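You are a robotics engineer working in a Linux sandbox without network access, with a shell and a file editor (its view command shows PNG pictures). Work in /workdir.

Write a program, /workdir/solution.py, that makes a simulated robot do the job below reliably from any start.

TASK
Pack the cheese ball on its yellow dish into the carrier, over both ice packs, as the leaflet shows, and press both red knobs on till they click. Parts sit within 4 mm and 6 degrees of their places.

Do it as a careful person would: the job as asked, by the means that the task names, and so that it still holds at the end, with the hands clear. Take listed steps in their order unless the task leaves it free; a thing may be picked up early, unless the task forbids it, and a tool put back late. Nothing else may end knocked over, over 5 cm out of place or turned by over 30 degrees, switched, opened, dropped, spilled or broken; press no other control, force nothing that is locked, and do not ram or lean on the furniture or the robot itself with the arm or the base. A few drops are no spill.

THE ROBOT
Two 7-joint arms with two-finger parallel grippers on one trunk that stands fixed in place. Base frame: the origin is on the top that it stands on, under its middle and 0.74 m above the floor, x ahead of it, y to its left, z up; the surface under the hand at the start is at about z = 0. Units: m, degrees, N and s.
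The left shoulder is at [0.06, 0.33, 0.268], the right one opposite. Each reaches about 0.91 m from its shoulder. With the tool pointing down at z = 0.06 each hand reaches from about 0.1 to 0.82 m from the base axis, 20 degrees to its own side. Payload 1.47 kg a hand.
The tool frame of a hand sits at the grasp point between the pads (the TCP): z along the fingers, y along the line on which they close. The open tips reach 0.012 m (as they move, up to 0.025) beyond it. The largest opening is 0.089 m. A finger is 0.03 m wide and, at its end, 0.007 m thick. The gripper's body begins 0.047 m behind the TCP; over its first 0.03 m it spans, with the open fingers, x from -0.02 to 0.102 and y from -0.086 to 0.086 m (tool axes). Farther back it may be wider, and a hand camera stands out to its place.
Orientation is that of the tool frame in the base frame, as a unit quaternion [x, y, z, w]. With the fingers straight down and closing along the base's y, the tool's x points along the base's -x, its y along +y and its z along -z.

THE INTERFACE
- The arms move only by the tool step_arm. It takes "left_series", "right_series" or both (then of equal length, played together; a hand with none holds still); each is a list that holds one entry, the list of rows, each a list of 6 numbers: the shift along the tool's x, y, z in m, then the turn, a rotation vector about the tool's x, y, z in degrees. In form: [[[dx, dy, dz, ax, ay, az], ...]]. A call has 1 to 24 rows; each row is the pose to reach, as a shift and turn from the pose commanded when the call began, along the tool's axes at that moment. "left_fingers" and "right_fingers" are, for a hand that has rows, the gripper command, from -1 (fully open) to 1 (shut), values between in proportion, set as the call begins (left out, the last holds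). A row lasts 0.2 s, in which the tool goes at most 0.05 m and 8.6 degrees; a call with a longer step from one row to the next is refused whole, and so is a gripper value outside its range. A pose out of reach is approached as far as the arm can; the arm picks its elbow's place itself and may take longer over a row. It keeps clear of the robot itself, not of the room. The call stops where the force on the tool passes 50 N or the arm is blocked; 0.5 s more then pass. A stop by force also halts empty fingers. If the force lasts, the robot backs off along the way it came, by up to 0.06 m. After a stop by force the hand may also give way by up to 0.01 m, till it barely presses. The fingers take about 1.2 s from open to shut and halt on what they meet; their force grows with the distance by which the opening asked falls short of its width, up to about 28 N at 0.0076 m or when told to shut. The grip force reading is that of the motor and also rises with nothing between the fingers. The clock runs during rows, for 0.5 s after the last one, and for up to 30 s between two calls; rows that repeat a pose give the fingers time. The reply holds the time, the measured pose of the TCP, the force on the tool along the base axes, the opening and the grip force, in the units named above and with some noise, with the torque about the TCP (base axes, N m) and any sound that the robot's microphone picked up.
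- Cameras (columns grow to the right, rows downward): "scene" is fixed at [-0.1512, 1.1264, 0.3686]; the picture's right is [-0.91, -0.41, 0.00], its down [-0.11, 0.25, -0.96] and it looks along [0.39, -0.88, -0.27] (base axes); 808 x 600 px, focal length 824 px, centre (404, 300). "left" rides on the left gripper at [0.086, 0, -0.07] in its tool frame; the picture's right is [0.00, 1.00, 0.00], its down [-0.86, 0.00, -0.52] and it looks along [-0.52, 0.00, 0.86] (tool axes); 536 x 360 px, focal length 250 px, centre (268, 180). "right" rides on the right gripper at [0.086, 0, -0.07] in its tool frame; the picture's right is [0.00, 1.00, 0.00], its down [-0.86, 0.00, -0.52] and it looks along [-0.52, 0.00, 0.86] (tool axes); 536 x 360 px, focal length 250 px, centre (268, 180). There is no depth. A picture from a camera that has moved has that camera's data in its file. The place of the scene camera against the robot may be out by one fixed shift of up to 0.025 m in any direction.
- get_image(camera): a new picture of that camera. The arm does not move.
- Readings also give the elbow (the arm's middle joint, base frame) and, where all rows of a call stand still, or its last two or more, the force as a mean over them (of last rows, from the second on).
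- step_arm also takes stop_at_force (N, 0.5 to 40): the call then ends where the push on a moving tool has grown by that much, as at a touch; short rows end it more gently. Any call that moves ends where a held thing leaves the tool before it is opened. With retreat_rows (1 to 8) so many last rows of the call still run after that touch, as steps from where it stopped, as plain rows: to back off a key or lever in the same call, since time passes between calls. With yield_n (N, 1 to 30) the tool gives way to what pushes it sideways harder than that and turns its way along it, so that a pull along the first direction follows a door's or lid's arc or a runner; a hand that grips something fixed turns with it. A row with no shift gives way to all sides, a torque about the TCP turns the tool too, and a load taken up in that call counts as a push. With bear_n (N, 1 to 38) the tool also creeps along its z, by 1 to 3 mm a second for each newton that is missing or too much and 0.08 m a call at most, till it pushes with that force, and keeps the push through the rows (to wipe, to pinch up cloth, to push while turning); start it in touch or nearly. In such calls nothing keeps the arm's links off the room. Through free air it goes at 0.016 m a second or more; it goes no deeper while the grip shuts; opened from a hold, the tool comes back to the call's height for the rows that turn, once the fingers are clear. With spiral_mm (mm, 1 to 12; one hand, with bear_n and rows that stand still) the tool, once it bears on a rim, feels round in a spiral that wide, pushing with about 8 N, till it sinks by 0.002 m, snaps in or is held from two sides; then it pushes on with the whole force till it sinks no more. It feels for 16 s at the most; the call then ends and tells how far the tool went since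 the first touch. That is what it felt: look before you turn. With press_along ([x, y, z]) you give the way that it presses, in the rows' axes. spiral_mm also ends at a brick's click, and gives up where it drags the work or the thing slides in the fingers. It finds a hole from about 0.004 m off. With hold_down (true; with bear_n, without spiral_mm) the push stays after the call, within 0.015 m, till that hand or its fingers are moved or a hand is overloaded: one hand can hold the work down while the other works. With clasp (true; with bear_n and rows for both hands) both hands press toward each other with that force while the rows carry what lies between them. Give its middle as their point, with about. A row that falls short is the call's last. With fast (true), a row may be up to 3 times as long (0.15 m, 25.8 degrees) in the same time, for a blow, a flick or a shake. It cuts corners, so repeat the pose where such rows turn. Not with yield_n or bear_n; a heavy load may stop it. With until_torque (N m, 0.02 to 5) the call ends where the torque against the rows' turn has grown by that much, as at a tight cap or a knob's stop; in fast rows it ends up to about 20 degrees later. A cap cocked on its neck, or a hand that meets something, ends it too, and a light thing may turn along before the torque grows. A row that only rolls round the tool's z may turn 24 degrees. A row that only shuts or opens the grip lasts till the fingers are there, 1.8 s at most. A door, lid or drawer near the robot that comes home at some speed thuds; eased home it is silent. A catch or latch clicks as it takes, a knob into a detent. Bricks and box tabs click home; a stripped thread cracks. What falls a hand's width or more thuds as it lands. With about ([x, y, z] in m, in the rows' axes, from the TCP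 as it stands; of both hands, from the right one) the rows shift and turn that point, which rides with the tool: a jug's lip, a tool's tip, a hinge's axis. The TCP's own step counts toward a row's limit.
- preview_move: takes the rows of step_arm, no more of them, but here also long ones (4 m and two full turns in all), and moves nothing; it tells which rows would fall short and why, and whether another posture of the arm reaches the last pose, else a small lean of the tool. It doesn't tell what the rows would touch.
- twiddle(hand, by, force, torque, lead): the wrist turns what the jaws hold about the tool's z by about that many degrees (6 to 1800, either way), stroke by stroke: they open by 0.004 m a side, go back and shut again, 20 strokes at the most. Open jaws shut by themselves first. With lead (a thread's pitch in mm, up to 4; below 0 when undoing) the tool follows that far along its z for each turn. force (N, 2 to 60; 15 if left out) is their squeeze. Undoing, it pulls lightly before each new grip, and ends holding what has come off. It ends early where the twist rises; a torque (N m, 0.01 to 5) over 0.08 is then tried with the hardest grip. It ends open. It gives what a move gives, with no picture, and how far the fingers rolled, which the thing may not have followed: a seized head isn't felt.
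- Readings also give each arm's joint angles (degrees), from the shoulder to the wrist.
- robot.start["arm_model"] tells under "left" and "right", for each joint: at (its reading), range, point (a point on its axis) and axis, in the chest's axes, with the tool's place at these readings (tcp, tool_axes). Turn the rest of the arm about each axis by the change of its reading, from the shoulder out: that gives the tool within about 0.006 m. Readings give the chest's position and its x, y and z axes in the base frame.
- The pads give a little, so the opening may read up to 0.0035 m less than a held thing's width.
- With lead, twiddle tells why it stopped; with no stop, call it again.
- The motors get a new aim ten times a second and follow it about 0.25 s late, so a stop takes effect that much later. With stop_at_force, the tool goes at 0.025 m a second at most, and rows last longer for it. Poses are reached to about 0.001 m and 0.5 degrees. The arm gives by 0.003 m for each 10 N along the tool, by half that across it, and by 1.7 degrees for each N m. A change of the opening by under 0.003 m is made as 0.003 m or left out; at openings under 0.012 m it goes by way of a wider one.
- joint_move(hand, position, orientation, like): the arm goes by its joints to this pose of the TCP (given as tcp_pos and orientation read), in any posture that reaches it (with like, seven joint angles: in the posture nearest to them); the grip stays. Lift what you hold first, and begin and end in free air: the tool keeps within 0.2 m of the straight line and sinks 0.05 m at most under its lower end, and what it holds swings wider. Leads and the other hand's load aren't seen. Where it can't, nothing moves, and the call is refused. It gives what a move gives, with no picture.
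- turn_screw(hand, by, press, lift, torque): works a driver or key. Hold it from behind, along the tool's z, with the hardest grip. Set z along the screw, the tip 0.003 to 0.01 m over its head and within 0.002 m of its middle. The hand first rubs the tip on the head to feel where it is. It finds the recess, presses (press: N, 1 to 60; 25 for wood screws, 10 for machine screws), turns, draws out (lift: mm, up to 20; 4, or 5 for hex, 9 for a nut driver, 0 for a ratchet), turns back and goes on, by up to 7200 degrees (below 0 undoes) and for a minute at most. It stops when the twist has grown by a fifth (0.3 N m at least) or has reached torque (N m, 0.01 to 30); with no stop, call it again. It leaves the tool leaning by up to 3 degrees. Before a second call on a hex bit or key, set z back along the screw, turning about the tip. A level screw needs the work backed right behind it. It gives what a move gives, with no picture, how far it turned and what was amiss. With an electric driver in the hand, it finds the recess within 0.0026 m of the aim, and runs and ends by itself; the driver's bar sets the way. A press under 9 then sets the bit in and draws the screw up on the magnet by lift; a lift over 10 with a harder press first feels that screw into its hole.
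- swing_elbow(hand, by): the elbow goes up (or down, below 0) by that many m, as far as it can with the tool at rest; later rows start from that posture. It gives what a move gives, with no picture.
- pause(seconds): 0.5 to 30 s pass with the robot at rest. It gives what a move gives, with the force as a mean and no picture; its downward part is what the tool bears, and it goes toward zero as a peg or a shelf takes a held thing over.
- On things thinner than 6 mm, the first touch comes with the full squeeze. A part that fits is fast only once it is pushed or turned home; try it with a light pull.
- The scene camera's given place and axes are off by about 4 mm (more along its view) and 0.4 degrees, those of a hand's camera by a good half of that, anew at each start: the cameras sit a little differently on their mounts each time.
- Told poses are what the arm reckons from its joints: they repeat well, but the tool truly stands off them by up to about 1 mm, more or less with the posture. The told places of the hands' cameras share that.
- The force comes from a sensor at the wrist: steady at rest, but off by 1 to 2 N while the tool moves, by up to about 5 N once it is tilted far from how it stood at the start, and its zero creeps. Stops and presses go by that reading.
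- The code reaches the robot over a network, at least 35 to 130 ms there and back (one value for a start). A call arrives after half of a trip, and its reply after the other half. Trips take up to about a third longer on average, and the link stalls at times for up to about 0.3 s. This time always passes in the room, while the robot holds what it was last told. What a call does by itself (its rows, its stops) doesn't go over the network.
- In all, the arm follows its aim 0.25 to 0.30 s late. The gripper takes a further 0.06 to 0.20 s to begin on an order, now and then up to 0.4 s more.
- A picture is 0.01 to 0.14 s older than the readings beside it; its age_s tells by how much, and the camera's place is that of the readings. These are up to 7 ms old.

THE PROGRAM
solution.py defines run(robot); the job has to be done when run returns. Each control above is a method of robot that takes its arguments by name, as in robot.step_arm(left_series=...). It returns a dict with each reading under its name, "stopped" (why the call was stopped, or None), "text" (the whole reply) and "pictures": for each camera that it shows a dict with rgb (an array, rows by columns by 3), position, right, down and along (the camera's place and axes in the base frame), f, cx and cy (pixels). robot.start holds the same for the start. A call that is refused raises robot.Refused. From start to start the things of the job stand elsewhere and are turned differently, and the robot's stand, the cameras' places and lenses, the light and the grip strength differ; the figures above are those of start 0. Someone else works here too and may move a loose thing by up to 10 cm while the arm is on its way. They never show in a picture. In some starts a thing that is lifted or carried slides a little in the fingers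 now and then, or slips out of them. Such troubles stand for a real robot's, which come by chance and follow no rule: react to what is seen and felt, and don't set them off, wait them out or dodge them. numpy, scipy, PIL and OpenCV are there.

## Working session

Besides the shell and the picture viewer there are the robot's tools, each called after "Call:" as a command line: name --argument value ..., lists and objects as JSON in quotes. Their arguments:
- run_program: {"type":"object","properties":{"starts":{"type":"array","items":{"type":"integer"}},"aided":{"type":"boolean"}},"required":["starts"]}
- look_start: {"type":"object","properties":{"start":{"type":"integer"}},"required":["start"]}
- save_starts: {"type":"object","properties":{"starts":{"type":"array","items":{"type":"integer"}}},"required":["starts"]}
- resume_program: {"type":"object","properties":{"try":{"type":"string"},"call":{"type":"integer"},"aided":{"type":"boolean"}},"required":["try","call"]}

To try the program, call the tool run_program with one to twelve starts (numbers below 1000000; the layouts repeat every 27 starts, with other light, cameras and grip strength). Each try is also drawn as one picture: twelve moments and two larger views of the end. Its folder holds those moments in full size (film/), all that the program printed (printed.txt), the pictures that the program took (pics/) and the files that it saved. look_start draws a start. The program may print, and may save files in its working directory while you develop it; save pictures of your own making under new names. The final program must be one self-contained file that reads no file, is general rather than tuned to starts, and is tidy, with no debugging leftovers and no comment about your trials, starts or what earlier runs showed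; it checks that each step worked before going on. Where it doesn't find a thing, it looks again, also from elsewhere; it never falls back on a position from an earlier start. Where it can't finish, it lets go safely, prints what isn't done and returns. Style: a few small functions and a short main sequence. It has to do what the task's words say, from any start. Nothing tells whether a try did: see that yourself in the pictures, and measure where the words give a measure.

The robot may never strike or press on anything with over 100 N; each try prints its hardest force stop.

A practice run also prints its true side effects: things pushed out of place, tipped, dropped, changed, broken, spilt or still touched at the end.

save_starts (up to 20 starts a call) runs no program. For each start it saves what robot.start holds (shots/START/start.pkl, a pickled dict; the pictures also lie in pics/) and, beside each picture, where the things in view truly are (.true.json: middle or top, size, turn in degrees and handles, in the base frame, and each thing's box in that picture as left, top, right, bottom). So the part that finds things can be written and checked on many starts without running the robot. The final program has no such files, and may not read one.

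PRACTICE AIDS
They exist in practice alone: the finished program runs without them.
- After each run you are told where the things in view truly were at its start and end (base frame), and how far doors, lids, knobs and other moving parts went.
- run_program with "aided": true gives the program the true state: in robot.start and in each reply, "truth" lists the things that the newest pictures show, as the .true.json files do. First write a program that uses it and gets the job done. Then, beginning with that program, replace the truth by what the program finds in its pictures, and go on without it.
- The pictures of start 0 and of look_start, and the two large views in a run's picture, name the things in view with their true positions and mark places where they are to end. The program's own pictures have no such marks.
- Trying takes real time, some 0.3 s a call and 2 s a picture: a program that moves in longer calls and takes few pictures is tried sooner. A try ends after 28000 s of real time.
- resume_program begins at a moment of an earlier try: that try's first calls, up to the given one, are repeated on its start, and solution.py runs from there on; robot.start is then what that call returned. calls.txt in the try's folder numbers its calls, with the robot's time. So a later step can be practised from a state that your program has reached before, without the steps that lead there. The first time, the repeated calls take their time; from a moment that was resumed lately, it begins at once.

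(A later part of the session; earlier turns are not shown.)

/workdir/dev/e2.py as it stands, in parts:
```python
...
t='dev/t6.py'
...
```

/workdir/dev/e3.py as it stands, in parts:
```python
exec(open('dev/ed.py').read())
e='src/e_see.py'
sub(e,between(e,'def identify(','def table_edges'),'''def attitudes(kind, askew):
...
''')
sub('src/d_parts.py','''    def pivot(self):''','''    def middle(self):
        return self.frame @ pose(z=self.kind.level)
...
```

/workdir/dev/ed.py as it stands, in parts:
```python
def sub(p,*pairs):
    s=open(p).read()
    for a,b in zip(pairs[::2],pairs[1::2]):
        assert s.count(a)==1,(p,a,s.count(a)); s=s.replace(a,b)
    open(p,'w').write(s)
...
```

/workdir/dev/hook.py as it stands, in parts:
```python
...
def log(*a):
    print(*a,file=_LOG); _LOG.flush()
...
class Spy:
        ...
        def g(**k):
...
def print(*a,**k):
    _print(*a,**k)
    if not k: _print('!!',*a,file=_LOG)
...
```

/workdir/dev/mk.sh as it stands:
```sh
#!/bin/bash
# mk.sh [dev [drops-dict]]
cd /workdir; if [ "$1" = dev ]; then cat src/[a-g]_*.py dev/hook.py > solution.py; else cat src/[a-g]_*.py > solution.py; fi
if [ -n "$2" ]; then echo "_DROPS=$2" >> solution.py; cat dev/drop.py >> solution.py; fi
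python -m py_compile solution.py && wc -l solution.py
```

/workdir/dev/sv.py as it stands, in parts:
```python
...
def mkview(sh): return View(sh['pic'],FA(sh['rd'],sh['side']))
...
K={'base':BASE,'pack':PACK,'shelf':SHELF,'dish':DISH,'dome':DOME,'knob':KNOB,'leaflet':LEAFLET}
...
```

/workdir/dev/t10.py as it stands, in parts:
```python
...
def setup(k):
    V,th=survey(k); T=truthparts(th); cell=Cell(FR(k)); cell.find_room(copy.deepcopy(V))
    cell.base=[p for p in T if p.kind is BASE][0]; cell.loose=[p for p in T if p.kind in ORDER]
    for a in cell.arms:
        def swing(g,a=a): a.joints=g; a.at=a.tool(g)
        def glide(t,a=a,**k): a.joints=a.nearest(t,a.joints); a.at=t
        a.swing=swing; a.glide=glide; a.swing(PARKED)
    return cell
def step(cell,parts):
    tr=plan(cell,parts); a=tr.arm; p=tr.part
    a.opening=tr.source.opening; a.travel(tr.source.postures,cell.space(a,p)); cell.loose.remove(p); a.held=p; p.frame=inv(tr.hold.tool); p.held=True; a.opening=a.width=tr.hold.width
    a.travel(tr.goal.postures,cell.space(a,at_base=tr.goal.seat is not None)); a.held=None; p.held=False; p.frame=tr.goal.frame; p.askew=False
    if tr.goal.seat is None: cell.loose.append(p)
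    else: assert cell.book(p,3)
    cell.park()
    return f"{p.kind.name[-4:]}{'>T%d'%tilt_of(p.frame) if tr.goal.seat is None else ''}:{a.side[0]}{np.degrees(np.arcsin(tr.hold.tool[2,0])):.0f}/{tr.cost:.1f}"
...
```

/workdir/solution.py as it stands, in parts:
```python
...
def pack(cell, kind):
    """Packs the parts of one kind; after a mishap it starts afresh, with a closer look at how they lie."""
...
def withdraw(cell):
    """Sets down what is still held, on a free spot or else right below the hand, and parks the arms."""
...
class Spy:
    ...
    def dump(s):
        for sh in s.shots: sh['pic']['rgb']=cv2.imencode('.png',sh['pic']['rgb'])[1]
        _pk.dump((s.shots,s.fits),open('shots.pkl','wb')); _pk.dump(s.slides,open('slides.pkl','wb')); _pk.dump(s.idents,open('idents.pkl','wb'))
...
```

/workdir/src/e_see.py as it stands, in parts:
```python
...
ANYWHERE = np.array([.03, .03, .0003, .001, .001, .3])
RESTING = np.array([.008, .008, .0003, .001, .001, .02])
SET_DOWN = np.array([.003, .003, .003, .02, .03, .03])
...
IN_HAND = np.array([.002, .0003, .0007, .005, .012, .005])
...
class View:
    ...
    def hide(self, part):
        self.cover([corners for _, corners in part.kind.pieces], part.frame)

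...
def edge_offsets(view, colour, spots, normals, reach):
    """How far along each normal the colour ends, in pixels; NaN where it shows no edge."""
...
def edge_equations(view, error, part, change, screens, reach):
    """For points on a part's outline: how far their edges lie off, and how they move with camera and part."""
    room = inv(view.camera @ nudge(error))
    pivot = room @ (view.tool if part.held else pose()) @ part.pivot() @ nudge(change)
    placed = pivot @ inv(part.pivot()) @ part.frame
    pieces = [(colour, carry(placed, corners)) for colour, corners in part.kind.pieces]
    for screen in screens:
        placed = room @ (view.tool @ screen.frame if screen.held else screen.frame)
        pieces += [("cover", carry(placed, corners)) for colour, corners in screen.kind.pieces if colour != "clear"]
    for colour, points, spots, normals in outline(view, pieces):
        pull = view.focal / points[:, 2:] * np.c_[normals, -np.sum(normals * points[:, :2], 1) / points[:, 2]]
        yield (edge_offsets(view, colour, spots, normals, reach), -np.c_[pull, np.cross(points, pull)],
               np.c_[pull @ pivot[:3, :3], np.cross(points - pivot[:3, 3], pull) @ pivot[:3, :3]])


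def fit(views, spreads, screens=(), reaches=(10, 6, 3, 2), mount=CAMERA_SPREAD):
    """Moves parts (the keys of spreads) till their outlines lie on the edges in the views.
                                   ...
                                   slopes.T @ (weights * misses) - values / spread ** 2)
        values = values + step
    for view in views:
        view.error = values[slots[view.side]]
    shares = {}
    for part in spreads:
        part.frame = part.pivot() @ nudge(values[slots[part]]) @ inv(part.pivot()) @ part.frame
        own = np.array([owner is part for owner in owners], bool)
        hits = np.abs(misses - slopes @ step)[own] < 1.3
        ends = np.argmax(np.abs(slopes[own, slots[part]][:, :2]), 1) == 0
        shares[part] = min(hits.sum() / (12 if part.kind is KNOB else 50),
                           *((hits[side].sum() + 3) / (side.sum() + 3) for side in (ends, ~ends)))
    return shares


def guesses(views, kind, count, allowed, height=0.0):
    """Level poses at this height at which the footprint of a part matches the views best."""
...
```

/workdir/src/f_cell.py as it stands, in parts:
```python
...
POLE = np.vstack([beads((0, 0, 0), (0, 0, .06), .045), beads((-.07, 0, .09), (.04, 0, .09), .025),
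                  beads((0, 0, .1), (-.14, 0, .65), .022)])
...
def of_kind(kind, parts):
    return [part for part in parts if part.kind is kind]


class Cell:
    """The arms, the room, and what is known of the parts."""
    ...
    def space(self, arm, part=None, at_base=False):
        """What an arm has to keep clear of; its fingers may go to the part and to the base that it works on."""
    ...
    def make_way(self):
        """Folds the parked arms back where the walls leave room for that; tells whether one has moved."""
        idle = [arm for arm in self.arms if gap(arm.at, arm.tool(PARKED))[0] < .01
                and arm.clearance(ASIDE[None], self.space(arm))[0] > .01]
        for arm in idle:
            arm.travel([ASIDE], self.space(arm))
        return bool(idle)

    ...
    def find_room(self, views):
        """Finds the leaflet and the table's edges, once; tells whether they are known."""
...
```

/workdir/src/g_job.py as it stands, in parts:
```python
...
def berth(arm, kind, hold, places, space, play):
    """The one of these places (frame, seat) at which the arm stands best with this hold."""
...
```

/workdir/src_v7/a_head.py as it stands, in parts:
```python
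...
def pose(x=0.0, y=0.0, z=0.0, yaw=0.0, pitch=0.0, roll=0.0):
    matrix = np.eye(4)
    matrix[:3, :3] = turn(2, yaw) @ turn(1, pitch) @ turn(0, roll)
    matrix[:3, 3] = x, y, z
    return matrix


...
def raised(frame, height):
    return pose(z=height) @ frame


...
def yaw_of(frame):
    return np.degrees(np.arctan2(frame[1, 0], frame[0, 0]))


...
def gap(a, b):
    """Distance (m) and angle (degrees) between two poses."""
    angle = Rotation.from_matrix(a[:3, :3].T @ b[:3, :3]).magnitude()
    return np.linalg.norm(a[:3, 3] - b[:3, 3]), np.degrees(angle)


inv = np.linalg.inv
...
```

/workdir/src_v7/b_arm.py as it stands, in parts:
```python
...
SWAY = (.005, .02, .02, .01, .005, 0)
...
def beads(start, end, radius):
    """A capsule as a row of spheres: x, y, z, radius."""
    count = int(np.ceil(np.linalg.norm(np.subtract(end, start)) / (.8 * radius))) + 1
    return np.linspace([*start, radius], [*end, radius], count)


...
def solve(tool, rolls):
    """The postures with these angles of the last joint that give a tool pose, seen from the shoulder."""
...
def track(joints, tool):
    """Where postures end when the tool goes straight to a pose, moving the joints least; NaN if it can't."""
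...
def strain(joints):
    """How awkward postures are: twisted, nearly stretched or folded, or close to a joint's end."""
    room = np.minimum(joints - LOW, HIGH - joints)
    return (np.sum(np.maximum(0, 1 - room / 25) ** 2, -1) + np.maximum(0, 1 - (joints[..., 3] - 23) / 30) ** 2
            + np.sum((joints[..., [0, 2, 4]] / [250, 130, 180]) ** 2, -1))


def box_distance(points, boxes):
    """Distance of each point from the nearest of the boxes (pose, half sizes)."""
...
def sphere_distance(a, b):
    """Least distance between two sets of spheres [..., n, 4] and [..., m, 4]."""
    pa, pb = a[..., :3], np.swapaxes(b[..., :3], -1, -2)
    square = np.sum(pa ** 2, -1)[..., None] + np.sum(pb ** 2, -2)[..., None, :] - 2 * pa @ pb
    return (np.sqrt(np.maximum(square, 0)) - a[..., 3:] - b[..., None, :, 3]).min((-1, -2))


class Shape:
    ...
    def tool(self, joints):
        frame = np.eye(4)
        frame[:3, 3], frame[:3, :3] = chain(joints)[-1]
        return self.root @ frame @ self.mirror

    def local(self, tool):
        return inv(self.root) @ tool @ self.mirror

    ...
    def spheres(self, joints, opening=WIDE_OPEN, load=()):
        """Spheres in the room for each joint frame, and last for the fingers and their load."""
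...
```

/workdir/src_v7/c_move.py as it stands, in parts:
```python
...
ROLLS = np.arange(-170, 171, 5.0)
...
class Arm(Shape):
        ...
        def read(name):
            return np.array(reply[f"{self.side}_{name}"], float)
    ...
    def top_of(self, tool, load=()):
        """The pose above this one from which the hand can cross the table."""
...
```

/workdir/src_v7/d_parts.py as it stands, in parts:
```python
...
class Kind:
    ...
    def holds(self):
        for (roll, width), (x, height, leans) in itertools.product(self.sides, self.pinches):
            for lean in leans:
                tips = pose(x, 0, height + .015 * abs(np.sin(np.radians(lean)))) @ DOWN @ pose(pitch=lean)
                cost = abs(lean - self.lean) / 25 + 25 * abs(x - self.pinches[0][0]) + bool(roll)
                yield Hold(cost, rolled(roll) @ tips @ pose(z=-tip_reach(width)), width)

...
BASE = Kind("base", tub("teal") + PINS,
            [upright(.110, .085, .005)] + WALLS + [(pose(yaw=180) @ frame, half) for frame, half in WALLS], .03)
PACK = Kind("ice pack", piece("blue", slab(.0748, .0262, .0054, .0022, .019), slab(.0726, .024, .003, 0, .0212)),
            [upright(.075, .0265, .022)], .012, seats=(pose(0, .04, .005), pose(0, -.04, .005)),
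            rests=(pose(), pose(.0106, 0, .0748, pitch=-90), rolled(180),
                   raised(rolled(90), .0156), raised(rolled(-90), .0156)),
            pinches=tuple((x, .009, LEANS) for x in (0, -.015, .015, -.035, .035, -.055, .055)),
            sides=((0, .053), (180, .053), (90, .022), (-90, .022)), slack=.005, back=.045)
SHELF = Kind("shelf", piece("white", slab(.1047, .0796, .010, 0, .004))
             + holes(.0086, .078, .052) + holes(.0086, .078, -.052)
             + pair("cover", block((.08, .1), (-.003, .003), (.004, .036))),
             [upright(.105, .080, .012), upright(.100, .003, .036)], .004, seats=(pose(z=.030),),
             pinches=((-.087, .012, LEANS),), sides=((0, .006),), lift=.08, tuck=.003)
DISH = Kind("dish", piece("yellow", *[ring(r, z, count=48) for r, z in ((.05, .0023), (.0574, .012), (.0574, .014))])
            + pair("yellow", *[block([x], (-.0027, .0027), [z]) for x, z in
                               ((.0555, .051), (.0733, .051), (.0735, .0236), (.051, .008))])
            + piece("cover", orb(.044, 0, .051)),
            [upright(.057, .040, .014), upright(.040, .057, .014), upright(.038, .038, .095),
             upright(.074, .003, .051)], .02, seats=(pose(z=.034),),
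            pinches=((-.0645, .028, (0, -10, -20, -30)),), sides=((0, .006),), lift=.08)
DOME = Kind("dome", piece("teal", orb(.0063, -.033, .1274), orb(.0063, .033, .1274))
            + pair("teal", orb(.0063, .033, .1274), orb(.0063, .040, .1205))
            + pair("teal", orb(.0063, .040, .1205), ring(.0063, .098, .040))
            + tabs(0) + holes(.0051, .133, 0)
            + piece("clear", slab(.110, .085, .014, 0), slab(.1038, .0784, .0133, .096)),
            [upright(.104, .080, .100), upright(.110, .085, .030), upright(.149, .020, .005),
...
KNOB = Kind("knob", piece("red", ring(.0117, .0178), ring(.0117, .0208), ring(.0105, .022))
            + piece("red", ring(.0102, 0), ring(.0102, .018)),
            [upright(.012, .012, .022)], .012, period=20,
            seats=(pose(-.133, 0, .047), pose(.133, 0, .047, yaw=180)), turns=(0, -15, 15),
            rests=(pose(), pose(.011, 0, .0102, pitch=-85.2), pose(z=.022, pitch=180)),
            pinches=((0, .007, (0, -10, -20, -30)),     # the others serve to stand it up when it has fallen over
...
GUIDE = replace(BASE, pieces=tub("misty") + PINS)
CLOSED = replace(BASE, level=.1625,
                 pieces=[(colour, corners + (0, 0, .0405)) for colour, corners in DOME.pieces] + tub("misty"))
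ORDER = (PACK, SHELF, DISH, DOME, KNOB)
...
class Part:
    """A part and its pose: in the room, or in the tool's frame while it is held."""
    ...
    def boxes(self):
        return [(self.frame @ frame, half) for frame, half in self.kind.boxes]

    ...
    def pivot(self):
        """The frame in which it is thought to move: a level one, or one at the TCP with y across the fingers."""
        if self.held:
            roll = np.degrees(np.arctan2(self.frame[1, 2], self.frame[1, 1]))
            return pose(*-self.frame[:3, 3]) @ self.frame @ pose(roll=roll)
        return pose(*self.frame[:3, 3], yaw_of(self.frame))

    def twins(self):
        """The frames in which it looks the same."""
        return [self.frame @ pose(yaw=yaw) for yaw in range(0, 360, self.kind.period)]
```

View /tmp/p.png

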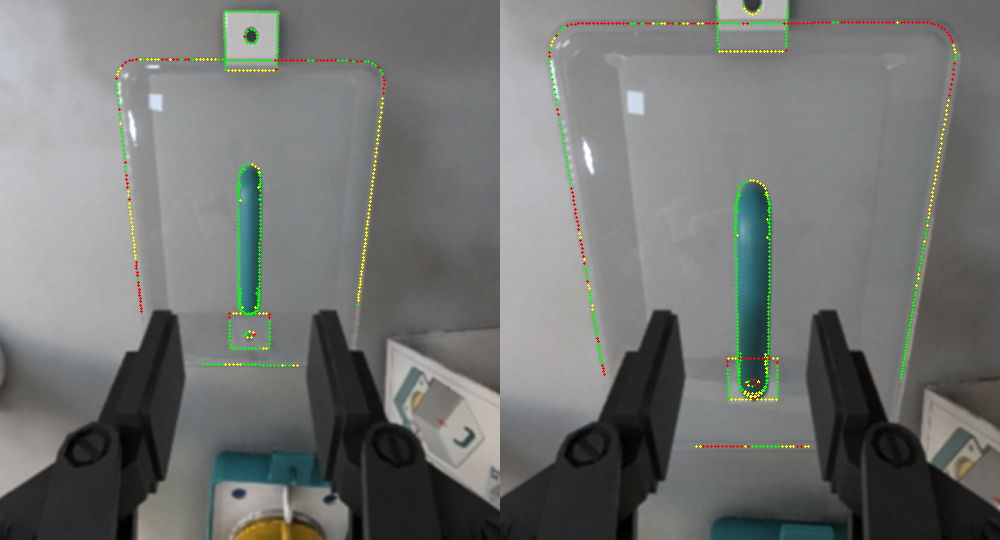

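```bash
cd /workdir && cat > dev/t13.py <<'E'
exec(open('dev/sv.py').read())
import glob,collections
def load(sh):
    sh=dict(sh); sh['pic']=dict(sh['pic'],rgb=cv2.imdecode(sh['pic']['rgb'],1)); return mkview(sh)
KK={k.name:k for k in ORDER+(GUIDE,)}
rg=np.random.default_rng(0); G=collections.defaultdict(list); B=collections.defaultdict(list)
for d in sorted(glob.glob('runs/031*')+glob.glob('runs/027*')):
    S,F=pickle.load(open(d+'/shots.pkl','rb')); L=open(d+'/log.txt').read().split('\n')
    moved={int(l.split()[0][3:]) for l in L if l.startswith('  FIT') and 'err' in l and np.abs(np.fromstring(l.split('err [')[1].split(']')[0],sep=' ')).max()>9}
    for i,f in enumerate(F):
        if len(f['shots'])==1:
            v=load(S[f['shots'][0]]); P=[Part(KK[n],b,h) for n,b,a,h in f['parts']]
            sp={p:IN_HAND if p.held else SET_DOWN if len(P)>1 and p.kind is not GUIDE else RESTING for p in P}
            sh=fit([v],sp,P[:1] if len(P)>1 else (),(22,14,8,5,3,2))
            for p in P: (B if i in moved else G)[p.kind.name+(' moved' if i in moved else ' held' if p.held else ' set' if len(P)>1 else '')].append((round(float(sh[p]),2),d[-3:]))
            if len(P)==1 and i not in moved:
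                for _ in range(3):
                    an=rg.uniform(0,6.28); r=rg.uniform(.02,.07)
                    p=Part(P[0].kind,f['parts'][0][2]@pose(r*np.cos(an),r*np.sin(an),0,rg.normal(0,5))); b=p.frame; s=fit([v],{p:RESTING},(),(22,14,8,5,3,2))[p]
                    if gap(p.frame,f['parts'][0][2])[0]>.006 and gap(p.frame,b)[0]<.025: B[p.kind.name].append((round(float(s),2),d[-3:]))
for k in sorted(G): print('good',k,len(G[k]),' '.join(f'{s}({d})' for s,d in sorted(G[k])[:5]))
for k in sorted(B): print('BAD',k,len(B[k]),' '.join(f'{s}' for s,d in sorted(B[k])[::-1][:10]))
E
python dev/t13.py > /tmp/a.txt & sleep 5; python - <<'E'
import sys; sys.path.insert(0,'dev')
from ed import *
sub('src/e_see.py','''        hits = np.abs(misses - slopes @ step)[own] < 1.3
        ends = np.argmax(np.abs(slopes[own, slots[part]][:, :2]), 1) == 0
''','''        pulls = slopes[own, slots[part]][:, :3]
        hits = np.abs(misses - slopes @ step)[own] < np.maximum(1.3, .001 * np.linalg.norm(pulls, axis=1))
        ends = np.abs(pulls[:, 0]) > np.abs(pulls[:, 1])
''')
E
python dev/t13.py > /tmp/b.txt; wait; paste -d'\n' /tmp/a.txt /tmp/b.txt
```

```text
good base set 433 0.36(270) 0.43(247) 0.5(243) 0.53(240) 0.55(246)
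good base set 433 0.43(247) 0.5(243) 0.5(270) 0.53(240) 0.58(243)
good dish 54 0.48(240) 0.66(249) 0.7(265) 0.72(260) 0.74(266)
good dish 54 0.48(240) 0.66(249) 0.7(265) 0.72(260) 0.74(266)
good dish held 44 0.89(243) 0.91(243) 0.96(246) 0.96(264) 0.96(267)
good dish held 44 0.89(243) 0.91(243) 0.96(264) 0.96(267) 0.96(268)
good dish set 22 0.86(250) 0.88(262) 0.88(270) 0.89(263) 0.91(248)
good dish set 22 0.86(250) 0.88(262) 0.88(270) 0.89(263) 0.91(248)
good dome 52 0.18(271) 0.24(271) 0.29(271) 0.6(271) 0.62(271)
good dome 52 0.21(271) 0.27(271) 0.31(271) 0.61(271) 0.62(271)
good dome held 44 0.38(248) 0.43(245) 0.54(241) 0.57(271) 0.58(247)
good dome held 44 0.45(248) 0.46(245) 0.54(241) 0.62(247) 0.65(244)
good dome set 22 0.41(266) 0.44(268) 0.5(262) 0.51(267) 0.53(244)
good dome set 22 0.43(266) 0.44(268) 0.5(262) 0.51(267) 0.53(244)
good ice pack 116 0.65(242) 0.67(242) 0.68(247) 0.68(260) 0.73(261)
good ice pack 116 0.68(260) 0.69(247) 0.75(270) 0.79(248) 0.79(260)
good ice pack held 95 0.45(260) 0.51(262) 0.56(270) 0.57(267) 0.59(265)
good ice pack held 95 0.63(260) 0.66(267) 0.67(262) 0.69(240) 0.69(247)
good ice pack set 47 0.44(263) 0.45(261) 0.62(262) 0.63(267) 0.64(247)
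good ice pack set 47 0.44(263) 0.45(261) 0.62(262) 0.63(267) 0.64(247)
good knob 103 0.52(270) 0.57(270) 0.64(246) 0.74(241) 0.75(246)
good knob 103 0.52(270) 0.57(270) 0.68(246) 0.75(246) 0.8(261)
good knob held 90 0.45(270) 0.5(243) 0.54(263) 0.56(248) 0.56(260)
good knob held 90 0.45(270) 0.5(243) 0.54(263) 0.56(248) 0.57(243)
good shelf 48 0.72(245) 0.73(261) 0.73(262) 0.73(266) 0.74(248)
good shelf 48 0.73(245) 0.77(248) 0.77(261) 0.77(262) 0.77(263)
good shelf held 46 0.56(271) 0.66(261) 0.73(244) 0.74(243) 0.75(262)
good shelf held 46 0.58(271) 0.69(261) 0.76(243) 0.77(247) 0.78(262)
good shelf set 23 0.56(271) 0.63(263) 0.71(262) 0.71(267) 0.72(261)
good shelf set 23 0.56(271) 0.64(263) 0.71(262) 0.71(267) 0.72(261)
BAD dish 100 0.13 0.11 0.1 0.1 0.1 0.1 0.09 0.09 0.09 0.08
BAD dish 100 0.13 0.11 0.1 0.1 0.1 0.1 0.1 0.09 0.09 0.09
BAD dish moved 2 0.06 0.0
BAD dish moved 2 0.06 0.0
BAD dome 113 0.31 0.26 0.24 0.21 0.2 0.18 0.17 0.17 0.17 0.16
BAD dome 113 0.31 0.26 0.24 0.21 0.2 0.18 0.17 0.17 0.17 0.16
BAD ice pack 316 0.44 0.38 0.38 0.37 0.32 0.29 0.29 0.29 0.28 0.28
BAD ice pack 316 0.44 0.41 0.38 0.37 0.32 0.29 0.29 0.29 0.29 0.29
BAD ice pack moved 1 0.05
BAD ice pack moved 1 0.05
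BAD knob 254 1.0 0.54 0.51 0.5 0.48 0.47 0.43 0.43 0.41 0.36
BAD knob 254 1.0 0.54 0.51 0.5 0.48 0.47 0.43 0.43 0.41 0.37
BAD knob moved 1 0.0
BAD knob moved 1 0.0
BAD shelf 133 0.41 0.38 0.38 0.37 0.35 0.28 0.26 0.24 0.23 0.22
BAD shelf 133 0.41 0.41 0.4 0.38 0.37 0.33 0.26 0.24 0.23 0.22
```

```bash
cd /workdir && python - <<'E'
import sys; sys.path.insert(0,'dev')
from ed import *
sub('src/e_see.py','''        yield (edge_offsets(view, colour, spots, normals, reach), -np.c_[pull, np.cross(points, pull)],
               np.c_[pull @ pivot[:3, :3], np.cross(points - pivot[:3, 3], pull) @ pivot[:3, :3]])
''','''        miss = edge_offsets(view, colour, spots, normals, reach)
        by_camera = -np.c_[pull, np.cross(points, pull)]
        by_part = np.c_[pull @ pivot[:3, :3], np.cross(points - pivot[:3, 3], pull) @ pivot[:3, :3]]
        counts = np.isfinite(miss) | (colour != "clear")        # a clear wall need not show
        yield miss[counts], by_camera[counts], by_part[counts]
''')
E
python dev/t13.py | grep "dome\|base"; ls dev; sed -n 1,40p dev/t3.py
```

```text
good base set 433 0.43(247) 0.5(243) 0.5(270) 0.53(240) 0.58(243)
good dome 52 0.37(271) 0.48(271) 0.49(271) 0.68(271) 0.7(271)
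good dome held 44 0.46(245) 0.46(248) 0.54(241) 0.62(247) 0.65(244)
good dome set 22 0.43(266) 0.45(268) 0.54(262) 0.54(267) 0.56(244)
BAD dome 113 0.34 0.33 0.32 0.29 0.29 0.28 0.28 0.28 0.27 0.26
D.pkl
caps.py
dims.py
drift.py
drift2.py
drop.py
drop2.py
e1.py
e2.py
e3.py
ed.py
ev.py
exp_knob.py
fitdims.py
gd.py
hook.py
hook0.py
idn.py
kin.py
kn.py
lab.py
lib0.py
m.png
m2.png
m3.png
mk.sh
mont.py
moved.py
ov.py
pic.py
pk.py
pk2.py
post.py
post2.py
post3.py
rect.py
ref.py
rel.py
rel2.py
rise.py
rv.py
sh.py
sheet.py
sheet0.png
sheet1.png
sheet2.png
sl.py
slips.py
slips2.py
snap.py
sv
sv.py
t1.py
t10.py
t11.py
t12.py
t13.py
t2.py
t3.py
t4.py
t5.py
t6.py
t7.py
t8.py
t9.py
tmp.py
truth.py
w.py
import sys,time; sys.path.insert(0,'dev'); from truth import *
exec(''.join(open(f'src/{f}.py').read() for f in('a_head','b_arm','c_move','d_parts')))
np.set_printoptions(precision=3,suppress=True,linewidth=200)
POLE=np.vstack([beads((0,0,0),(0,0,.06),.045),beads((-.07,0,.09),(.04,0,.09),.025),beads((0,0,.1),(-.14,0,.65),.022)])
class R: pass
for s in range(27):
    R.start=pickle.load(open(f'shots/{s}/start.pkl','rb'))
    A=[Arm(R,k) for k in('left','right')]
    lay=layout(s); lf=[l for l in lay if l[0]=='leaflet'][0]; y0=round((lf[2]+.004)*10)/10-.004
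    room=[box((.74,9),(-9,9),(-1,9)),box((-9,9),(-9,y0-.585),(-1,9)),box((.11,9),(y0+.575,9),(-1,.17)),box((.2,9),(y0+.7,9),(0,.47)),(pose(lf[1],lf[2],.133,lf[3]+90,36),np.array([.003,.21,.165]))]
    out=[]
    for a in A:
        o=A[a is A[0]]; sp=dict(solid=[],work=[box((-9,9),(-9,9),(-1,0))],robot=np.vstack([POLE]+o.spheres(o.joints)))
        B=np.vstack([g.reshape(-1,4) for q in A for g in q.spheres(np.array([q.joints,PARKED]))]); lo=(B[:,:3]-B[:,3:]).min(0)-.04; hi=(B[:,:3]+B[:,3:]).max(0)+.04
        sp['solid']=[box((hi[0],9),(-9,9),(-1,9)),box((-9,9),(-9,lo[1]),(-1,9)),box((-9,9),(hi[1],9),(-1,9))]; t=time.time()
        path=a.route(a.joints,PARKED,sp,())+[PARKED-[0,0,0,0,0,22,0]]
        c=min(a.clearance(np.linspace(p,q,40),dict(sp,solid=room)).min() for p,q in zip(path,path[1:]))
        out+=[len(path),round(c,3),round(time.time()-t,1),hi[:2],lo[1].round(3)]; a.joints=PARKED
    print(s,round(y0,3),*out)
print(A[1].tool(PARKED-[0,0,0,0,0,22,0]))
```

```bash
cd /workdir && cat > dev/t14.py <<'E'
# replays the overview pictures of recorded runs through detect: true and false shares
exec(open('dev/sv.py').read())
import glob,collections
def load(sh):
    sh=dict(sh); sh['pic']=dict(sh['pic'],rgb=cv2.imdecode(sh['pic']['rgb'],1)); return mkview(sh)
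NAME={'carrier base':BASE,'ice pack':PACK,'carrier shelf':SHELF,'cheese ball dish':DISH,'carrier dome':DOME,'locking knob':KNOB}
G=collections.defaultdict(list); B=collections.defaultdict(list)
class FR:
    start=pickle.load(open('shots/0/start.pkl','rb'))
for d in sorted(glob.glob('runs/031*')+glob.glob('runs/027*')):
    S,F=pickle.load(open(d+'/shots.pkl','rb'))
    sets=[i for i in range(len(S)-3) if [s['side'][0] for s in S[i:i+4]]==list('llrr') and all(s['rd'][s['side']+'_tcp_pos'][2]>.55 for s in S[i:i+4])]
    for i in (sets[0],sets[-1]):
        V=[load(s) for s in S[i:i+4]]; T={(t['name'],tuple(t['centre'])) for s in S[i:i+4] for t in s['truth']}
        cell=Cell(FR); cell.find_room(V); closed=any(n=='carrier dome' and c[2]>.1 for n,c in T)
        for n,kind in NAME.items():
            if closed and kind not in (BASE,KNOB): continue
            k=CLOSED if closed and kind is BASE else kind; shares={}
            for frame in guesses(V,k,6,cell.on_table): shares.update(fit(V,{Part(k,frame):ANYWHERE}))
            tr=[c for m,c in T if m==n and (kind is not KNOB or c[2]<.03)]; key=kind.name+(' closed' if closed else '')
            for c in tr: G[key].append((round(float(max([s for p,s in shares.items() if np.hypot(*(p.frame[:2,3]-c[:2]))<.015],default=0)),2),d[-3:]))
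            B[key]+=[(round(float(s),2),d[-3:]) for p,s in shares.items() if all(np.hypot(*(p.frame[:2,3]-c[:2]))>.015 for c in tr)]
            if kind is BASE:
                b=max(shares,key=shares.get)
                for v in V: v.hide(b)
for k in sorted(G): print('good',k,len(G[k]),' '.join(f'{s}({d})' for s,d in sorted(G[k])[:5]),' BAD',' '.join(f'{s}({d})' for s,d in sorted(B[k])[::-1][:5]))
E
python dev/t14.py > /tmp/b.txt & sleep 3; cp src/e_see.py /tmp/e_new.py; cp src_v7/e_see.py src/e_see.py; python dev/t14.py > /tmp/a.txt & sleep 3; cp /tmp/e_new.py src/e_see.py; wait; paste -d'\n' /tmp/a.txt /tmp/b.txt
```

```text
good base 26 0.59(242) 0.82(249) 0.92(260) 0.92(261) 0.93(240)  BAD 0.25(263) 0.25(242) 0.22(239) 0.21(241) 0.19(239)
good base 26 0.59(242) 0.82(249) 0.92(260) 0.92(261) 0.93(240)  BAD 0.25(263) 0.25(242) 0.22(239) 0.21(241) 0.19(239)
good base closed 22 0.47(240) 0.5(241) 0.5(267) 0.5(271) 0.51(249)  BAD 0.18(270) 0.15(243) 0.14(270) 0.14(260) 0.14(250)
good base closed 22 0.49(240) 0.52(267) 0.54(247) 0.54(249) 0.55(241)  BAD 0.21(270) 0.2(270) 0.19(265) 0.19(243) 0.18(265)
good dish 26 0.82(240) 0.85(246) 0.85(271) 0.87(242) 0.87(267)  BAD 0.24(267) 0.24(250) 0.24(242) 0.22(249) 0.22(242)
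good dish 26 0.82(240) 0.85(246) 0.85(271) 0.87(242) 0.87(267)  BAD 0.24(267) 0.24(250) 0.24(242) 0.22(249) 0.22(242)
good dome 26 0.52(271) 0.58(240) 0.58(247) 0.6(265) 0.64(244)  BAD 0.21(270) 0.2(243) 0.18(263) 0.13(260) 0.12(267)
good dome 26 0.63(240) 0.67(265) 0.72(241) 0.72(244) 0.72(263)  BAD 0.29(270) 0.29(243) 0.23(263) 0.23(260) 0.22(271)
good ice pack 52 0.0(239) 0.0(239) 0.0(242) 0.0(242) 0.41(244)  BAD 0.34(242) 0.32(269) 0.31(264) 0.3(243) 0.29(250)
good ice pack 52 0.0(239) 0.0(239) 0.0(242) 0.0(242) 0.41(244)  BAD 0.34(242) 0.32(269) 0.31(264) 0.3(243) 0.29(250)
good knob 52 0.7(270) 0.75(270) 0.76(246) 0.76(264) 0.79(245)  BAD 
good knob 52 0.7(270) 0.75(270) 0.76(246) 0.76(264) 0.79(245)  BAD 
good knob closed 22 0.69(267) 0.76(246) 0.79(270) 0.82(245) 0.82(264)  BAD 
good knob closed 22 0.69(267) 0.76(246) 0.79(270) 0.82(245) 0.82(264)  BAD 
good shelf 26 0.0(242) 0.95(264) 0.96(250) 0.97(242) 0.97(246)  BAD 0.61(249) 0.57(268) 0.56(239) 0.55(266) 0.55(239)
good shelf 26 0.0(242) 0.95(264) 0.96(250) 0.97(242) 0.97(246)  BAD 0.61(249) 0.57(268) 0.56(239) 0.55(266) 0.55(239)
```

```bash
cd /workdir && cat > dev/t15.py <<'E'
exec(open('dev/t10.py').read().split("if __name__")[0])
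def shove(cell,p,rg,lo,hi):
    for _ in range(999):
        an=rg.uniform(0,6.28); r=rg.uniform(lo,hi); f=pose(r*np.cos(an),r*np.sin(an))@p.frame@pose(yaw=rg.uniform(-10,10))
        b=p.kind.beads(f); obs=cell.room+[x for q in cell.loose+[cell.base] if q is not p for x in q.boxes()]+[(cell.base.frame@pose(z=.02),np.array([.11,.085,.02]))]
        if box_distance(b[:,:3],obs).min()>.01 and b[:,0].min()>.02 and min(np.hypot(b[:,0]-x,b[:,1]-y).min() for x,y in((.06,.33),(.06,-.33),(0,0)))>.08: p.frame=f; return
def make(k,kind,seed,lo=.0,hi=.1):
    cell=setup(k); rg=np.random.default_rng([k,seed])
    while cell.todo[0].kind is not kind:
        s=cell.todo[0]; cell.todo.remove(s); cell.packed.append(s); cell.loose.remove(of_kind(s.kind,cell.loose)[0])
    ps=of_kind(kind,cell.loose); p=ps[rg.integers(len(ps))]; shove(cell,p,rg,lo,hi); return cell,p
if __name__=='__main__':
  kind=K[sys.argv[1]]; bad=0; n=0
  for seed in range(int(sys.argv[2])):
    for k in range(27):
        t0=time.time(); cell,p=make(k,kind,seed); out=[f'{p.frame[0,3]:.3f},{p.frame[1,3]:.3f},{yaw_of(p.frame):.0f}']; n+=1
        try:
            while of_kind(kind,cell.loose) and len(out)<7: out.append(step(cell,of_kind(kind,cell.loose)))
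        except Trouble as e: out.append('!!! '+str(e)); bad+=1; print(k,seed,*out,f'{time.time()-t0:.0f}s',flush=True)
  print(sys.argv[1],bad,'of',n)
E
(timeout 570 python dev/t15.py dish 4 > /tmp/a.txt &  timeout 570 python dev/t15.py shelf 3 > /tmp/b.txt;  timeout 200 python dev/t15.py dome 3 >> /tmp/b.txt; wait); cat /tmp/a.txt /tmp/b.txt
```

```text
22 0 0.098,-0.135,97 !!! the dish cannot be brought to its place 2s
22 1 0.108,-0.132,99 !!! the dish cannot be brought to its place 2s
22 3 0.112,-0.134,101 !!! the dish cannot be brought to its place 2s
dish 3 of 108
shelf 0 of 81
dome 0 of 81
```

```bash
cd /workdir && cat > /tmp/t.py <<'E'
exec(open('dev/t15.py').read().split("if __name__")[0])
cell,p=make(22,DISH,0); cell.make_way()
print([(q.kind.name,q.frame[:2,3].round(3)) for q in cell.loose],cell.base.frame[:2,3],yaw_of(cell.base.frame))
seats=[(cell.base.frame @ s.frame @ pose(yaw=y), s.frame @ pose(yaw=y)) for s in of_kind(DISH,cell.todo) for y in DISH.turns]
def why(arm,tool,hold,sp):
    load=DISH.beads(inv(hold.tool)); hover=raised(tool,DISH.lift); tools=[arm.top_of(hover,load),hover,tool]
    runs=solve(arm.local(tools[0]),ROLLS)[:,None]; n0=len(runs)
    for t in tools[1:]:
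        runs=np.concatenate([runs,track(runs[:,-1],arm.local(t))[:,None]],1); runs=runs[~np.isnan(runs).any((1,2))]
    if not len(runs): return f'noIK({n0})'
    j=runs.reshape(-1,7); g=arm.spheres(j,.018); limb,hand=np.concatenate(g[1:7],1),g[7]
    sway=np.concatenate([np.full(x.shape[1],SWAY[i]) for i,x in enumerate(g[1:7])])
    c=np.array([(box_distance(limb[...,:3],sp['solid']+sp['work'])-limb[...,3]-sway).min(1),(box_distance(hand[...,:3],sp['solid'])-hand[...,3]).min(1),sphere_distance(np.concatenate(g[1:],1),sp['robot'][:len(POLE)]),sphere_distance(np.concatenate(g[1:],1),sp['robot'][len(POLE):]),sphere_distance(np.concatenate(g[4:],1),np.concatenate(g[:3],1)),sphere_distance(np.concatenate(g[6:],1),np.concatenate(g[3:5],1))]).reshape(6,len(runs),3).min(2)
    b=c.min(0).argmax(); return f'{(1000*c[:,b]).round().astype(int)} st {strain(runs[b]).max():.1f}'
for pos in ((.107,-.153,106),(.098,-.135,97)):
  p.frame=pose(pos[0],pos[1],0,pos[2]); print(pos,'[limb hand pole other self self2]')
  for arm in cell.arms:
    for tw,fr in enumerate(p.twins()):
        for hold in replace(DISH,pinches=((-.0645,.028,(20,10,0,-10,-20,-30,-40)),)).holds():
            print(arm.side,tw,round(np.degrees(np.arcsin(hold.tool[2,0]))),why(arm,fr@hold.tool,hold,cell.space(arm,p)),'goal',round(berth(arm,DISH,hold,seats,cell.space(arm,p,True),.016).cost,2))
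E
python /tmp/t.py
```

```text
Traceback (most recent call last):
  File "/tmp/t.py", line 1, in <module>
    exec(open('dev/t15.py').read().split("if __name__")[0])
    ~~~~^^^^^^^^^^^^^^^^^^^^^^^^^^^^^^^^^^^^^^^^^^^^^^^^^^^
  File "<string>", line 1
    exec(open('dev/t10.py').read().split("
                                         ^
SyntaxError: unterminated string literal (detected at line 1)
```

```bash
cd /workdir && sed -i "1s/.*/exec(open('dev\/t15.py').read().rsplit('if __name__',1)[0])/" /tmp/t.py && python /tmp/t.py
```

```text
[('dish', array([ 0.098, -0.135])), ('dome', array([0.473, 0.503])), ('knob', array([ 0.234, -0.27 ])), ('knob', array([ 0.317, -0.083]))] [0.31  0.058] -179.0
(0.107, -0.153, 106) [limb hand pole other self self2]
left 0 20 [  4  90  73  12 129  47] st 0.4 goal 0.04
left 0 10 [  8  88 103   6 129  48] st 0.3 goal 0.04
left 0 0 [ 16  87 142   2 129  48] st 0.4 goal 0.02
left 0 -10 [ 30  86 154  -7 129  47] st 2.0 goal 0.02
left 0 -20 [ 43  84 141 -22 129  48] st 0.6 goal 0.12
left 0 -30 [ 53  81  96 -30 129  58] st 0.9 goal 0.02
left 0 -40 noIK(0) goal 0.26
left 1 20 [  4 109  29  48 129  49] st 0.4 goal 0.04
left 1 10 [  8 108   7  87 129  48] st 0.8 goal 0.04
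left 1 0 [ 16 106 -14 103 129  55] st 0.7 goal 0.02
left 1 -10 [ 30 105 -28 129 127  52] st 1.1 goal 0.02
left 1 -20 [ 43 104 -52 153  43  75] st 1.9 goal 0.12
left 1 -30 noIK(16) goal 0.02
left 1 -40 noIK(19) goal 0.26
right 0 20 [-79  90  96 240  -4  69] st 1.1 goal 0.1
right 0 10 noIK(8) goal 0.06
right 0 0 noIK(0) goal 0.04
right 0 -10 noIK(0) goal 0.03
right 0 -20 noIK(0) goal 0.04
right 0 -30 noIK(0) goal 0.03
right 0 -40 noIK(0) goal 0.26
right 1 20 noIK(0) goal 0.1
right 1 10 noIK(14) goal 0.06
right 1 0 [-42 106 -14 206 -21  66] st 1.0 goal 0.04
right 1 -10 [-16 105 -28 174  14  71] st 0.5 goal 0.03
right 1 -20 [ 14 104 -31 154  46  74] st 0.5 goal 0.04
right 1 -30 [ 16 104 -21 142 104  67] st 0.2 goal 0.03
right 1 -40 [ 35  98 -20 134 112  58] st 0.3 goal 0.26
(0.098, -0.135, 97) [limb hand pole other self self2]
left 0 20 [  4 113  57   6 129  49] st 0.5 goal 0.04
left 0 10 [  8 112  82  -7 129  50] st 0.3 goal 0.04
left 0 0 [ 16 110 113 -19 129  50] st 0.3 goal 0.02
left 0 -10 [ 30 109 -27 -27 129  71] st 0.8 goal 0.02
left 0 -20 [ 43 107 144 -41 129  49] st 0.5 goal 0.12
left 0 -30 [ 53 104  96 -51 129  60] st 0.3 goal 0.02
left 0 -40 noIK(0) goal 0.26
left 1 20 [  4 100  23  60 129  52] st 0.7 goal 0.04
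left 1 10 [  8  98   8  93 129  51] st 1.4 goal 0.04
left 1 0 [ 16  97  -8 114  87  75] st 1.3 goal 0.02
left 1 -10 [ 30  96 -23 146  53  76] st 1.0 goal 0.02
left 1 -20 [ 43  95 -29 170  26  74] st 1.8 goal 0.12
left 1 -30 noIK(16) goal 0.02
left 1 -40 noIK(18) goal 0.26
right 0 20 [-64 113  75 223   2  74] st 0.8 goal 0.1
right 0 10 noIK(8) goal 0.06
right 0 0 noIK(0) goal 0.04
right 0 -10 noIK(0) goal 0.03
right 0 -20 noIK(0) goal 0.04
right 0 -30 noIK(0) goal 0.03
right 0 -40 noIK(0) goal 0.26
right 1 20 noIK(8) goal 0.1
right 1 10 [-73  98   8 228 -36  69] st 1.5 goal 0.06
right 1 0 [-27  97  -3 194 -10  71] st 0.8 goal 0.04
right 1 -10 [  3  96  -5 163  30  74] st 0.5 goal 0.03
right 1 -20 [ 13  95  -1 146  66  71] st 0.3 goal 0.04
right 1 -30 [ 39  88 -14 129  94  59] st 0.3 goal 0.03
right 1 -40 [ 35  80 -28 114 124  56] st 0.3 goal 0.26
```

```bash
cd /workdir && python - <<'E'
import sys; sys.path.insert(0,'dev')
from ed import *
sub('src/d_parts.py','pinches=((-.0645, .028, (0, -10, -20, -30)),)','pinches=((-.0645, .028, (0, -10, -20, -30, 10, 20)),)')
E
cat > /tmp/t.py <<'E'
exec(open('dev/t15.py').read().rsplit('if __name__',1)[0])
for seed in range(24):
    cell,p=make(22,DISH,seed,0,.1 if seed<14 else .01); out=[f'{p.frame[0,3]:.3f},{p.frame[1,3]:.3f},{yaw_of(p.frame):.0f}']
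    try:
        while of_kind(DISH,cell.loose) and len(out)<7: out.append(step(cell,of_kind(DISH,cell.loose)))
    except Trouble as e: out.append('!!! '+str(e))
    print(*out,end=' | ')
E
python /tmp/t.py; grep -n "===== dish\|===== dome" -B4 runs/031_start265/log.txt | cut -c1-100 | head -30
bash dev/mk.sh dev; cat >> solution.py <<'E'
DISH.pinches=((-.0645,.028,(20,)),)
def run(robot):
    global _SPY
    _SPY=Spy(robot)
    try:
        cell=Cell(_SPY); cell.packed,cell.todo=cell.todo[:3],cell.todo[3:]; pack(cell,DISH); withdraw(cell)
    finally: _SPY.dump()
E
```

```text
0.098,-0.135,97 dish:l10/3.4 | 0.108,-0.132,99 dish:l10/2.7 | 0.157,-0.189,96 dish:r-20/1.3 | 0.112,-0.134,101 dish:l10/2.3 | 0.097,-0.174,106 dish:l10/2.7 | 0.101,-0.141,112 dish:l-0/1.0 | 0.133,-0.122,109 dish:l-0/1.0 | 0.115,-0.120,102 dish:l-0/1.1 | 0.202,-0.161,102 dish:l-10/0.8 | 0.121,-0.159,97 dish:l10/3.0 | 0.118,-0.165,108 dish:l-0/2.0 | 0.108,-0.174,104 dish:l10/2.7 | 0.103,-0.135,96 dish:l10/3.4 | 0.093,-0.144,111 dish:l10/2.3 | 0.115,-0.153,107 dish:l-0/1.3 | 0.111,-0.151,97 dish:l10/3.1 | 0.108,-0.148,99 dish:l10/3.1 | 0.115,-0.151,105 dish:l-0/1.9 | 0.116,-0.148,107 dish:l-0/1.1 | 0.107,-0.158,96 dish:l10/3.0 | 0.108,-0.148,102 dish:l10/3.1 | 0.112,-0.143,114 dish:l-0/1.0 | 0.112,-0.158,106 dish:l-0/2.2 | 0.113,-0.152,110 dish:l-0/1.0 | 206-200 304.1 join l [-0.0054, 0.1993, 0.6157] q [78, -17, 23, 56, 0, 155, -1] 2.0 de 3 F [0.0, 0.3,
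207-201 306.0 join r [0.2323, -0.1309, 0.5943] q [76, -6, -23, 54, -2, 141, 1] 2.4 de 3 F [0.7, 0.6,
208-202 308.5 join r [-0.0046, -0.1985, 0.6155] q [77, -17, 23, 56, 0, 155, -1] 2.7 de 3 F [0.3, 0.2
209-  SURVEY [('base', 0.306, 0.055, 1), ('dome', 0.469, 0.501, 48), ('knob', 0.312, -0.085, 0), ('k
210:===== dish left cost 2.37 lean 0 x -0.064 w 0.006 goal tilt 0 open 0.035 
211:===== dish left cost 2.37 lean 0 x -0.064 w 0.006 goal tilt 0 open 0.035 
--
258-247 get_image right shot 53
259-248 374.5 join r [0.4171, -0.2853, 0.5849] q [78, 5, -72, 51, -4, 128, 3] 8.0 de 11 F [0.3, 0.6,
260-250 get_image right shot 54
261-  SURVEY [('base', 0.306, 0.055, 1), ('dome', 0.47, 0.501, 48), ('knob', 0.312, -0.085, 0), ('kn
262:===== dome left cost 0.04 lean 10 x 0.004 w 0.013 goal tilt 0 open 0.042 
1607 solution.py
```

Call:
resume_program --try "031_start265" --call 147 --aided true

```text
start 265: the program ran to its end; ended at 306 s after 53 calls; force stops 0; side effects: none; picture: runs/034_start265/film.png
truly, at the start (base frame, m): carrier base middle [0.31, 0.058, 0.031], turned -179.0 degrees; ice pack middle [0.203, 0.282, 0.011], turned 148.0 degrees; ice pack middle [0.156, 0.523, 0.011], turned 40.0 degrees; carrier shelf middle [0.447, -0.253, 0.018], turned -22.0 degrees; cheese ball dish middle [0.111, -0.15, 0.047], turned 105.0 degrees; carrier dome middle [0.473, 0.503, 0.068], turned 49.0 degrees; locking knob middle [0.234, -0.269, 0.011], turned 177.0 degrees; locking knob middle [0.317, -0.082, 0.011], turned 66.0 degrees; leaflet middle [0.602, 0.095, 0.133], turned -90.0 degrees
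truly, at the end (base frame, m): carrier base middle [0.31, 0.057, 0.031], turned -179.0 degrees; ice pack middle [0.309, 0.096, 0.016], turned -179.0 degrees; ice pack middle [0.31, 0.018, 0.016], turned -179.0 degrees; carrier shelf middle [0.311, 0.057, 0.048], turned -179.0 degrees; cheese ball dish middle [0.312, 0.056, 0.081], turned 1.0 degrees; carrier dome middle [0.473, 0.503, 0.068], turned 49.0 degrees; locking knob middle [0.234, -0.269, 0.011], turned 177.0 degrees; locking knob middle [0.317, -0.082, 0.011], turned 66.0 degrees
truly, parts that move: microwave time dial turns from 0 (shut) to 330 (open) degrees: 0 at the start, 0 to 0 on the way, 0 at the end; microwave start button slides from 0 (shut) to 2 (open) mm: -0 at the start, -0 to -0 on the way, -0 at the end; microwave stop button slides from 0 (shut) to 2 (open) mm: -0 at the start, -0 to -0 on the way, -0 at the end
```

```bash
cd /workdir && sed -n '150,166p' runs/031_start265/log.txt | cut -c1-120; d=$(ls -d runs/* | tail -1); echo $d; grep -A60 "=====" $d/log.txt | grep -v " join \|get_im" | cut -c1-190 | head -40
```

```text
139 215.4 step l [0.3956, 0.0586, 0.1467] F [0.0, 0.3, 0.0] M [-0.04, -0.01, 0.0] w 0.022 0.1  
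141 get_image left shot 32
  FIT20 shelf share 0.72 moved [0.8 0.2 0.2] [ 0.2 -0.1 -0.2] err [-3.9 -0.1  0.2] yaw -0.2 tilt 0.2/0
  FIT20 base share 0.90 moved [ 0.6 -0.1  0. ] [-0.   0.  -0.1] err [-1.5 -0.1 -0.4] yaw -0.2 tilt 0.0/0
142 217.7 join l [0.3958, 0.0585, 0.2107] q [38, -6, 2, 127, -1, 59, 41] 1.6 de 1 F [0.0, -0.1, -0.2]  
143 220.1 join l [0.4945, 0.1747, 0.3919] q [28, 0, -8, 89, -1, 93, 21] 31.7 de 2 F [0.2, 0.2, -0.6]  
144 222.2 join l [0.417, 0.2853, 0.5842] q [79, 6, -75, 51, -3, 128, 2] 4.8 de 8 F [0.0, 0.5, -0.1]  
145 224.2 step l [0.417, 0.2852, 0.5838] F [0.0, 0.4, -0.1] M [-0.05, 0.0, 0.0] w 0.0884 0.0 {'left_fingers': -1.0} 
146 225.4 join l [0.5039, 0.2792, 0.6311] q [77, 6, -73, 50, -4, 106, 2] 6.7 de 7 F [0.5, 1.1, -0.1]  
148 get_image left shot 33
149 227.7 join l [0.4176, 0.2848, 0.5845] q [77, 5, -72, 51, -4, 128, 3] 8.3 de 10 F [-0.6, 0.5, -0.2]  
151 get_image left shot 34
152 230.0 join r [0.5038, -0.2787, 0.6312] q [77, 6, -72, 50, -4, 106, 2] 8.0 de 8 F [0.4, 0.4, -0.4]  
154 get_image right shot 35
155 232.4 join r [0.4178, -0.2858, 0.5849] q [74, 6, -70, 50, -3, 128, 2] 9.6 de 8 F [0.3, -0.1, 0.0]  
157 get_image right shot 36
  SURVEY [('base', 0.306, 0.055, 1), ('dish', 0.107, -0.153, 106), ('dome', 0.469, 0.501, 48), ('knob', 0.312, -0.085, 0
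runs/034_start265
===== dish left cost 3.5 lean 20 x -0.056 w 0.006 goal tilt 0 open 0.035 
===== dish left cost 3.5 lean 20 x -0.056 w 0.006 goal tilt 0 open 0.035 
18 248.4 step l [-0.0043, 0.1994, 0.6158] F [-0.3, 0.1, -0.6] M [0.02, -0.05, -0.01] w 0.0348 0.1 {'left_fingers': 0.213} 
22 258.1 step l [0.1218, -0.2061, 0.1366] F [-0.1, -0.5, -0.2] M [0.07, -0.02, 0.01] w 0.0348 0.1 {'stop_at_force': 8} 
  FIT0 dish share 0.86 moved [ 1.8 -3.8  0. ] [ 0.  -0.  -0.1] err [-1.2  1.4  0. ] yaw 0.1 tilt 0.0/0
25 261.2 step l [0.1236, -0.2032, 0.0862] F [-0.7, -0.5, 0.5] M [0.11, -0.09, 0.04] w 0.0348 0.1  
  FIT1 dish share 0.68 moved [-0.1  0.1  0. ] [-0. -0.  0.] err [-1.2  1.2  0. ] yaw 0.1 tilt 0.0/0
  FIT2 dish share 0.90 moved [ 0.1 -0.2  0. ] [ 0.  -0.  -0.1] err [-1.   1.3  0. ] yaw 0.0 tilt 0.0/0
28 265.3 step l [0.1242, -0.2033, 0.057] F [0.4, -2.3, 2.2] M [0.13, -0.03, 0.01] w 0.0348 0.7 {'stop_at_force': 8} 
29 267.1 step l [0.125, -0.2025, 0.0562] F [-1.0, 0.4, 0.1] M [-0.11, -0.19, 0.05] w 0.0061 27.7 {'left_fingers': 1.0} 
32 271.2 step l [0.1238, -0.2019, 0.1363] F [-0.4, -0.4, -4.5] M [-0.21, -0.13, 0.01] w 0.0061 28.0  
36 280.5 step l [0.2496, 0.0542, 0.1698] F [0.0, 0.3, -4.6] M [-0.05, 0.28, 0.01] w 0.0061 27.5 {'stop_at_force': 8} 
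  FIT3 dish held share 0.70 moved [ 1.8 -0.   0.2] [-0.  -0.2 -0. ] err [-0.6 -0.4  0.8] yaw 0.1 tilt 1.0/0
  FIT3 base share 0.94 moved [3.3 1.7 0. ] [-0.  -0.  -0.3] err [-0.8  0.4 -0.5] yaw -0.2 tilt 0.0/0
41 285.9 step l [0.2475, 0.0565, 0.12] F [-0.5, 0.4, -4.6] M [-0.06, 0.22, 0.02] w 0.0061 27.9 {'stop_at_force': 5} 
  SLID dish 1.6mm 0.8deg shot 9  [-0.2 -0.2 -0.3] after err [-2.6  0.1 -0.9] yaw -0.4 tilt 0.4/1
  FIT4 dish held share 0.72 moved [ 1.9 -0.   0.2] [ 0.  -0.2 -0. ] err [-0.8  0.1 -0.7] yaw -0.4 tilt 0.6/1
  FIT4 base share 0.93 moved [-0.  0.  0.] [-0. -0. -0.] err [-0.8  0.4 -0.5] yaw -0.2 tilt 0.0/0
  FIT5 dish held share 0.70 moved [0.8 0.  0.1] [ 0.  -0.1  0. ] err [-0.1  0.1 -0.6] yaw -0.4 tilt 0.6/1
  FIT5 base share 0.92 moved [ 0.8 -0.   0. ] [ 0. -0. -0.] err [ 0.   0.4 -0.5] yaw -0.2 tilt 0.0/0
44 291.7 step l [0.2477, 0.0566, 0.0915] F [-0.5, 0.4, -4.1] M [-0.05, 0.16, 0.03] w 0.0061 27.7 {'stop_at_force': 5} ['stopped in row 20 (left hand): the force on the tool changed by as muc
  LOWER dish above -0.0
45 293.1 step l [0.2484, 0.0559, 0.0915] F [-0.1, 0.2, -0.2] M [-0.02, -0.02, 0.0] w 0.022 0.0 {'left_fingers': 0.506} 
46 296.1 step l [0.2481, 0.0565, 0.1717] F [-0.3, 0.4, -0.4] M [-0.06, -0.03, 0.02] w 0.022 0.0  
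  FIT6 dish share 0.46 moved [ 1.8 -0.8  0.5] [0.1 0.2 0.2] err [0.  0.6 0.6] yaw 0.0 tilt 0.2/0
  FIT6 base share 0.93 moved [-0.1  0.3  0. ] [-0. -0.  0.] err [-0.1  0.7 -0.4] yaw -0.2 tilt 0.0/0
```

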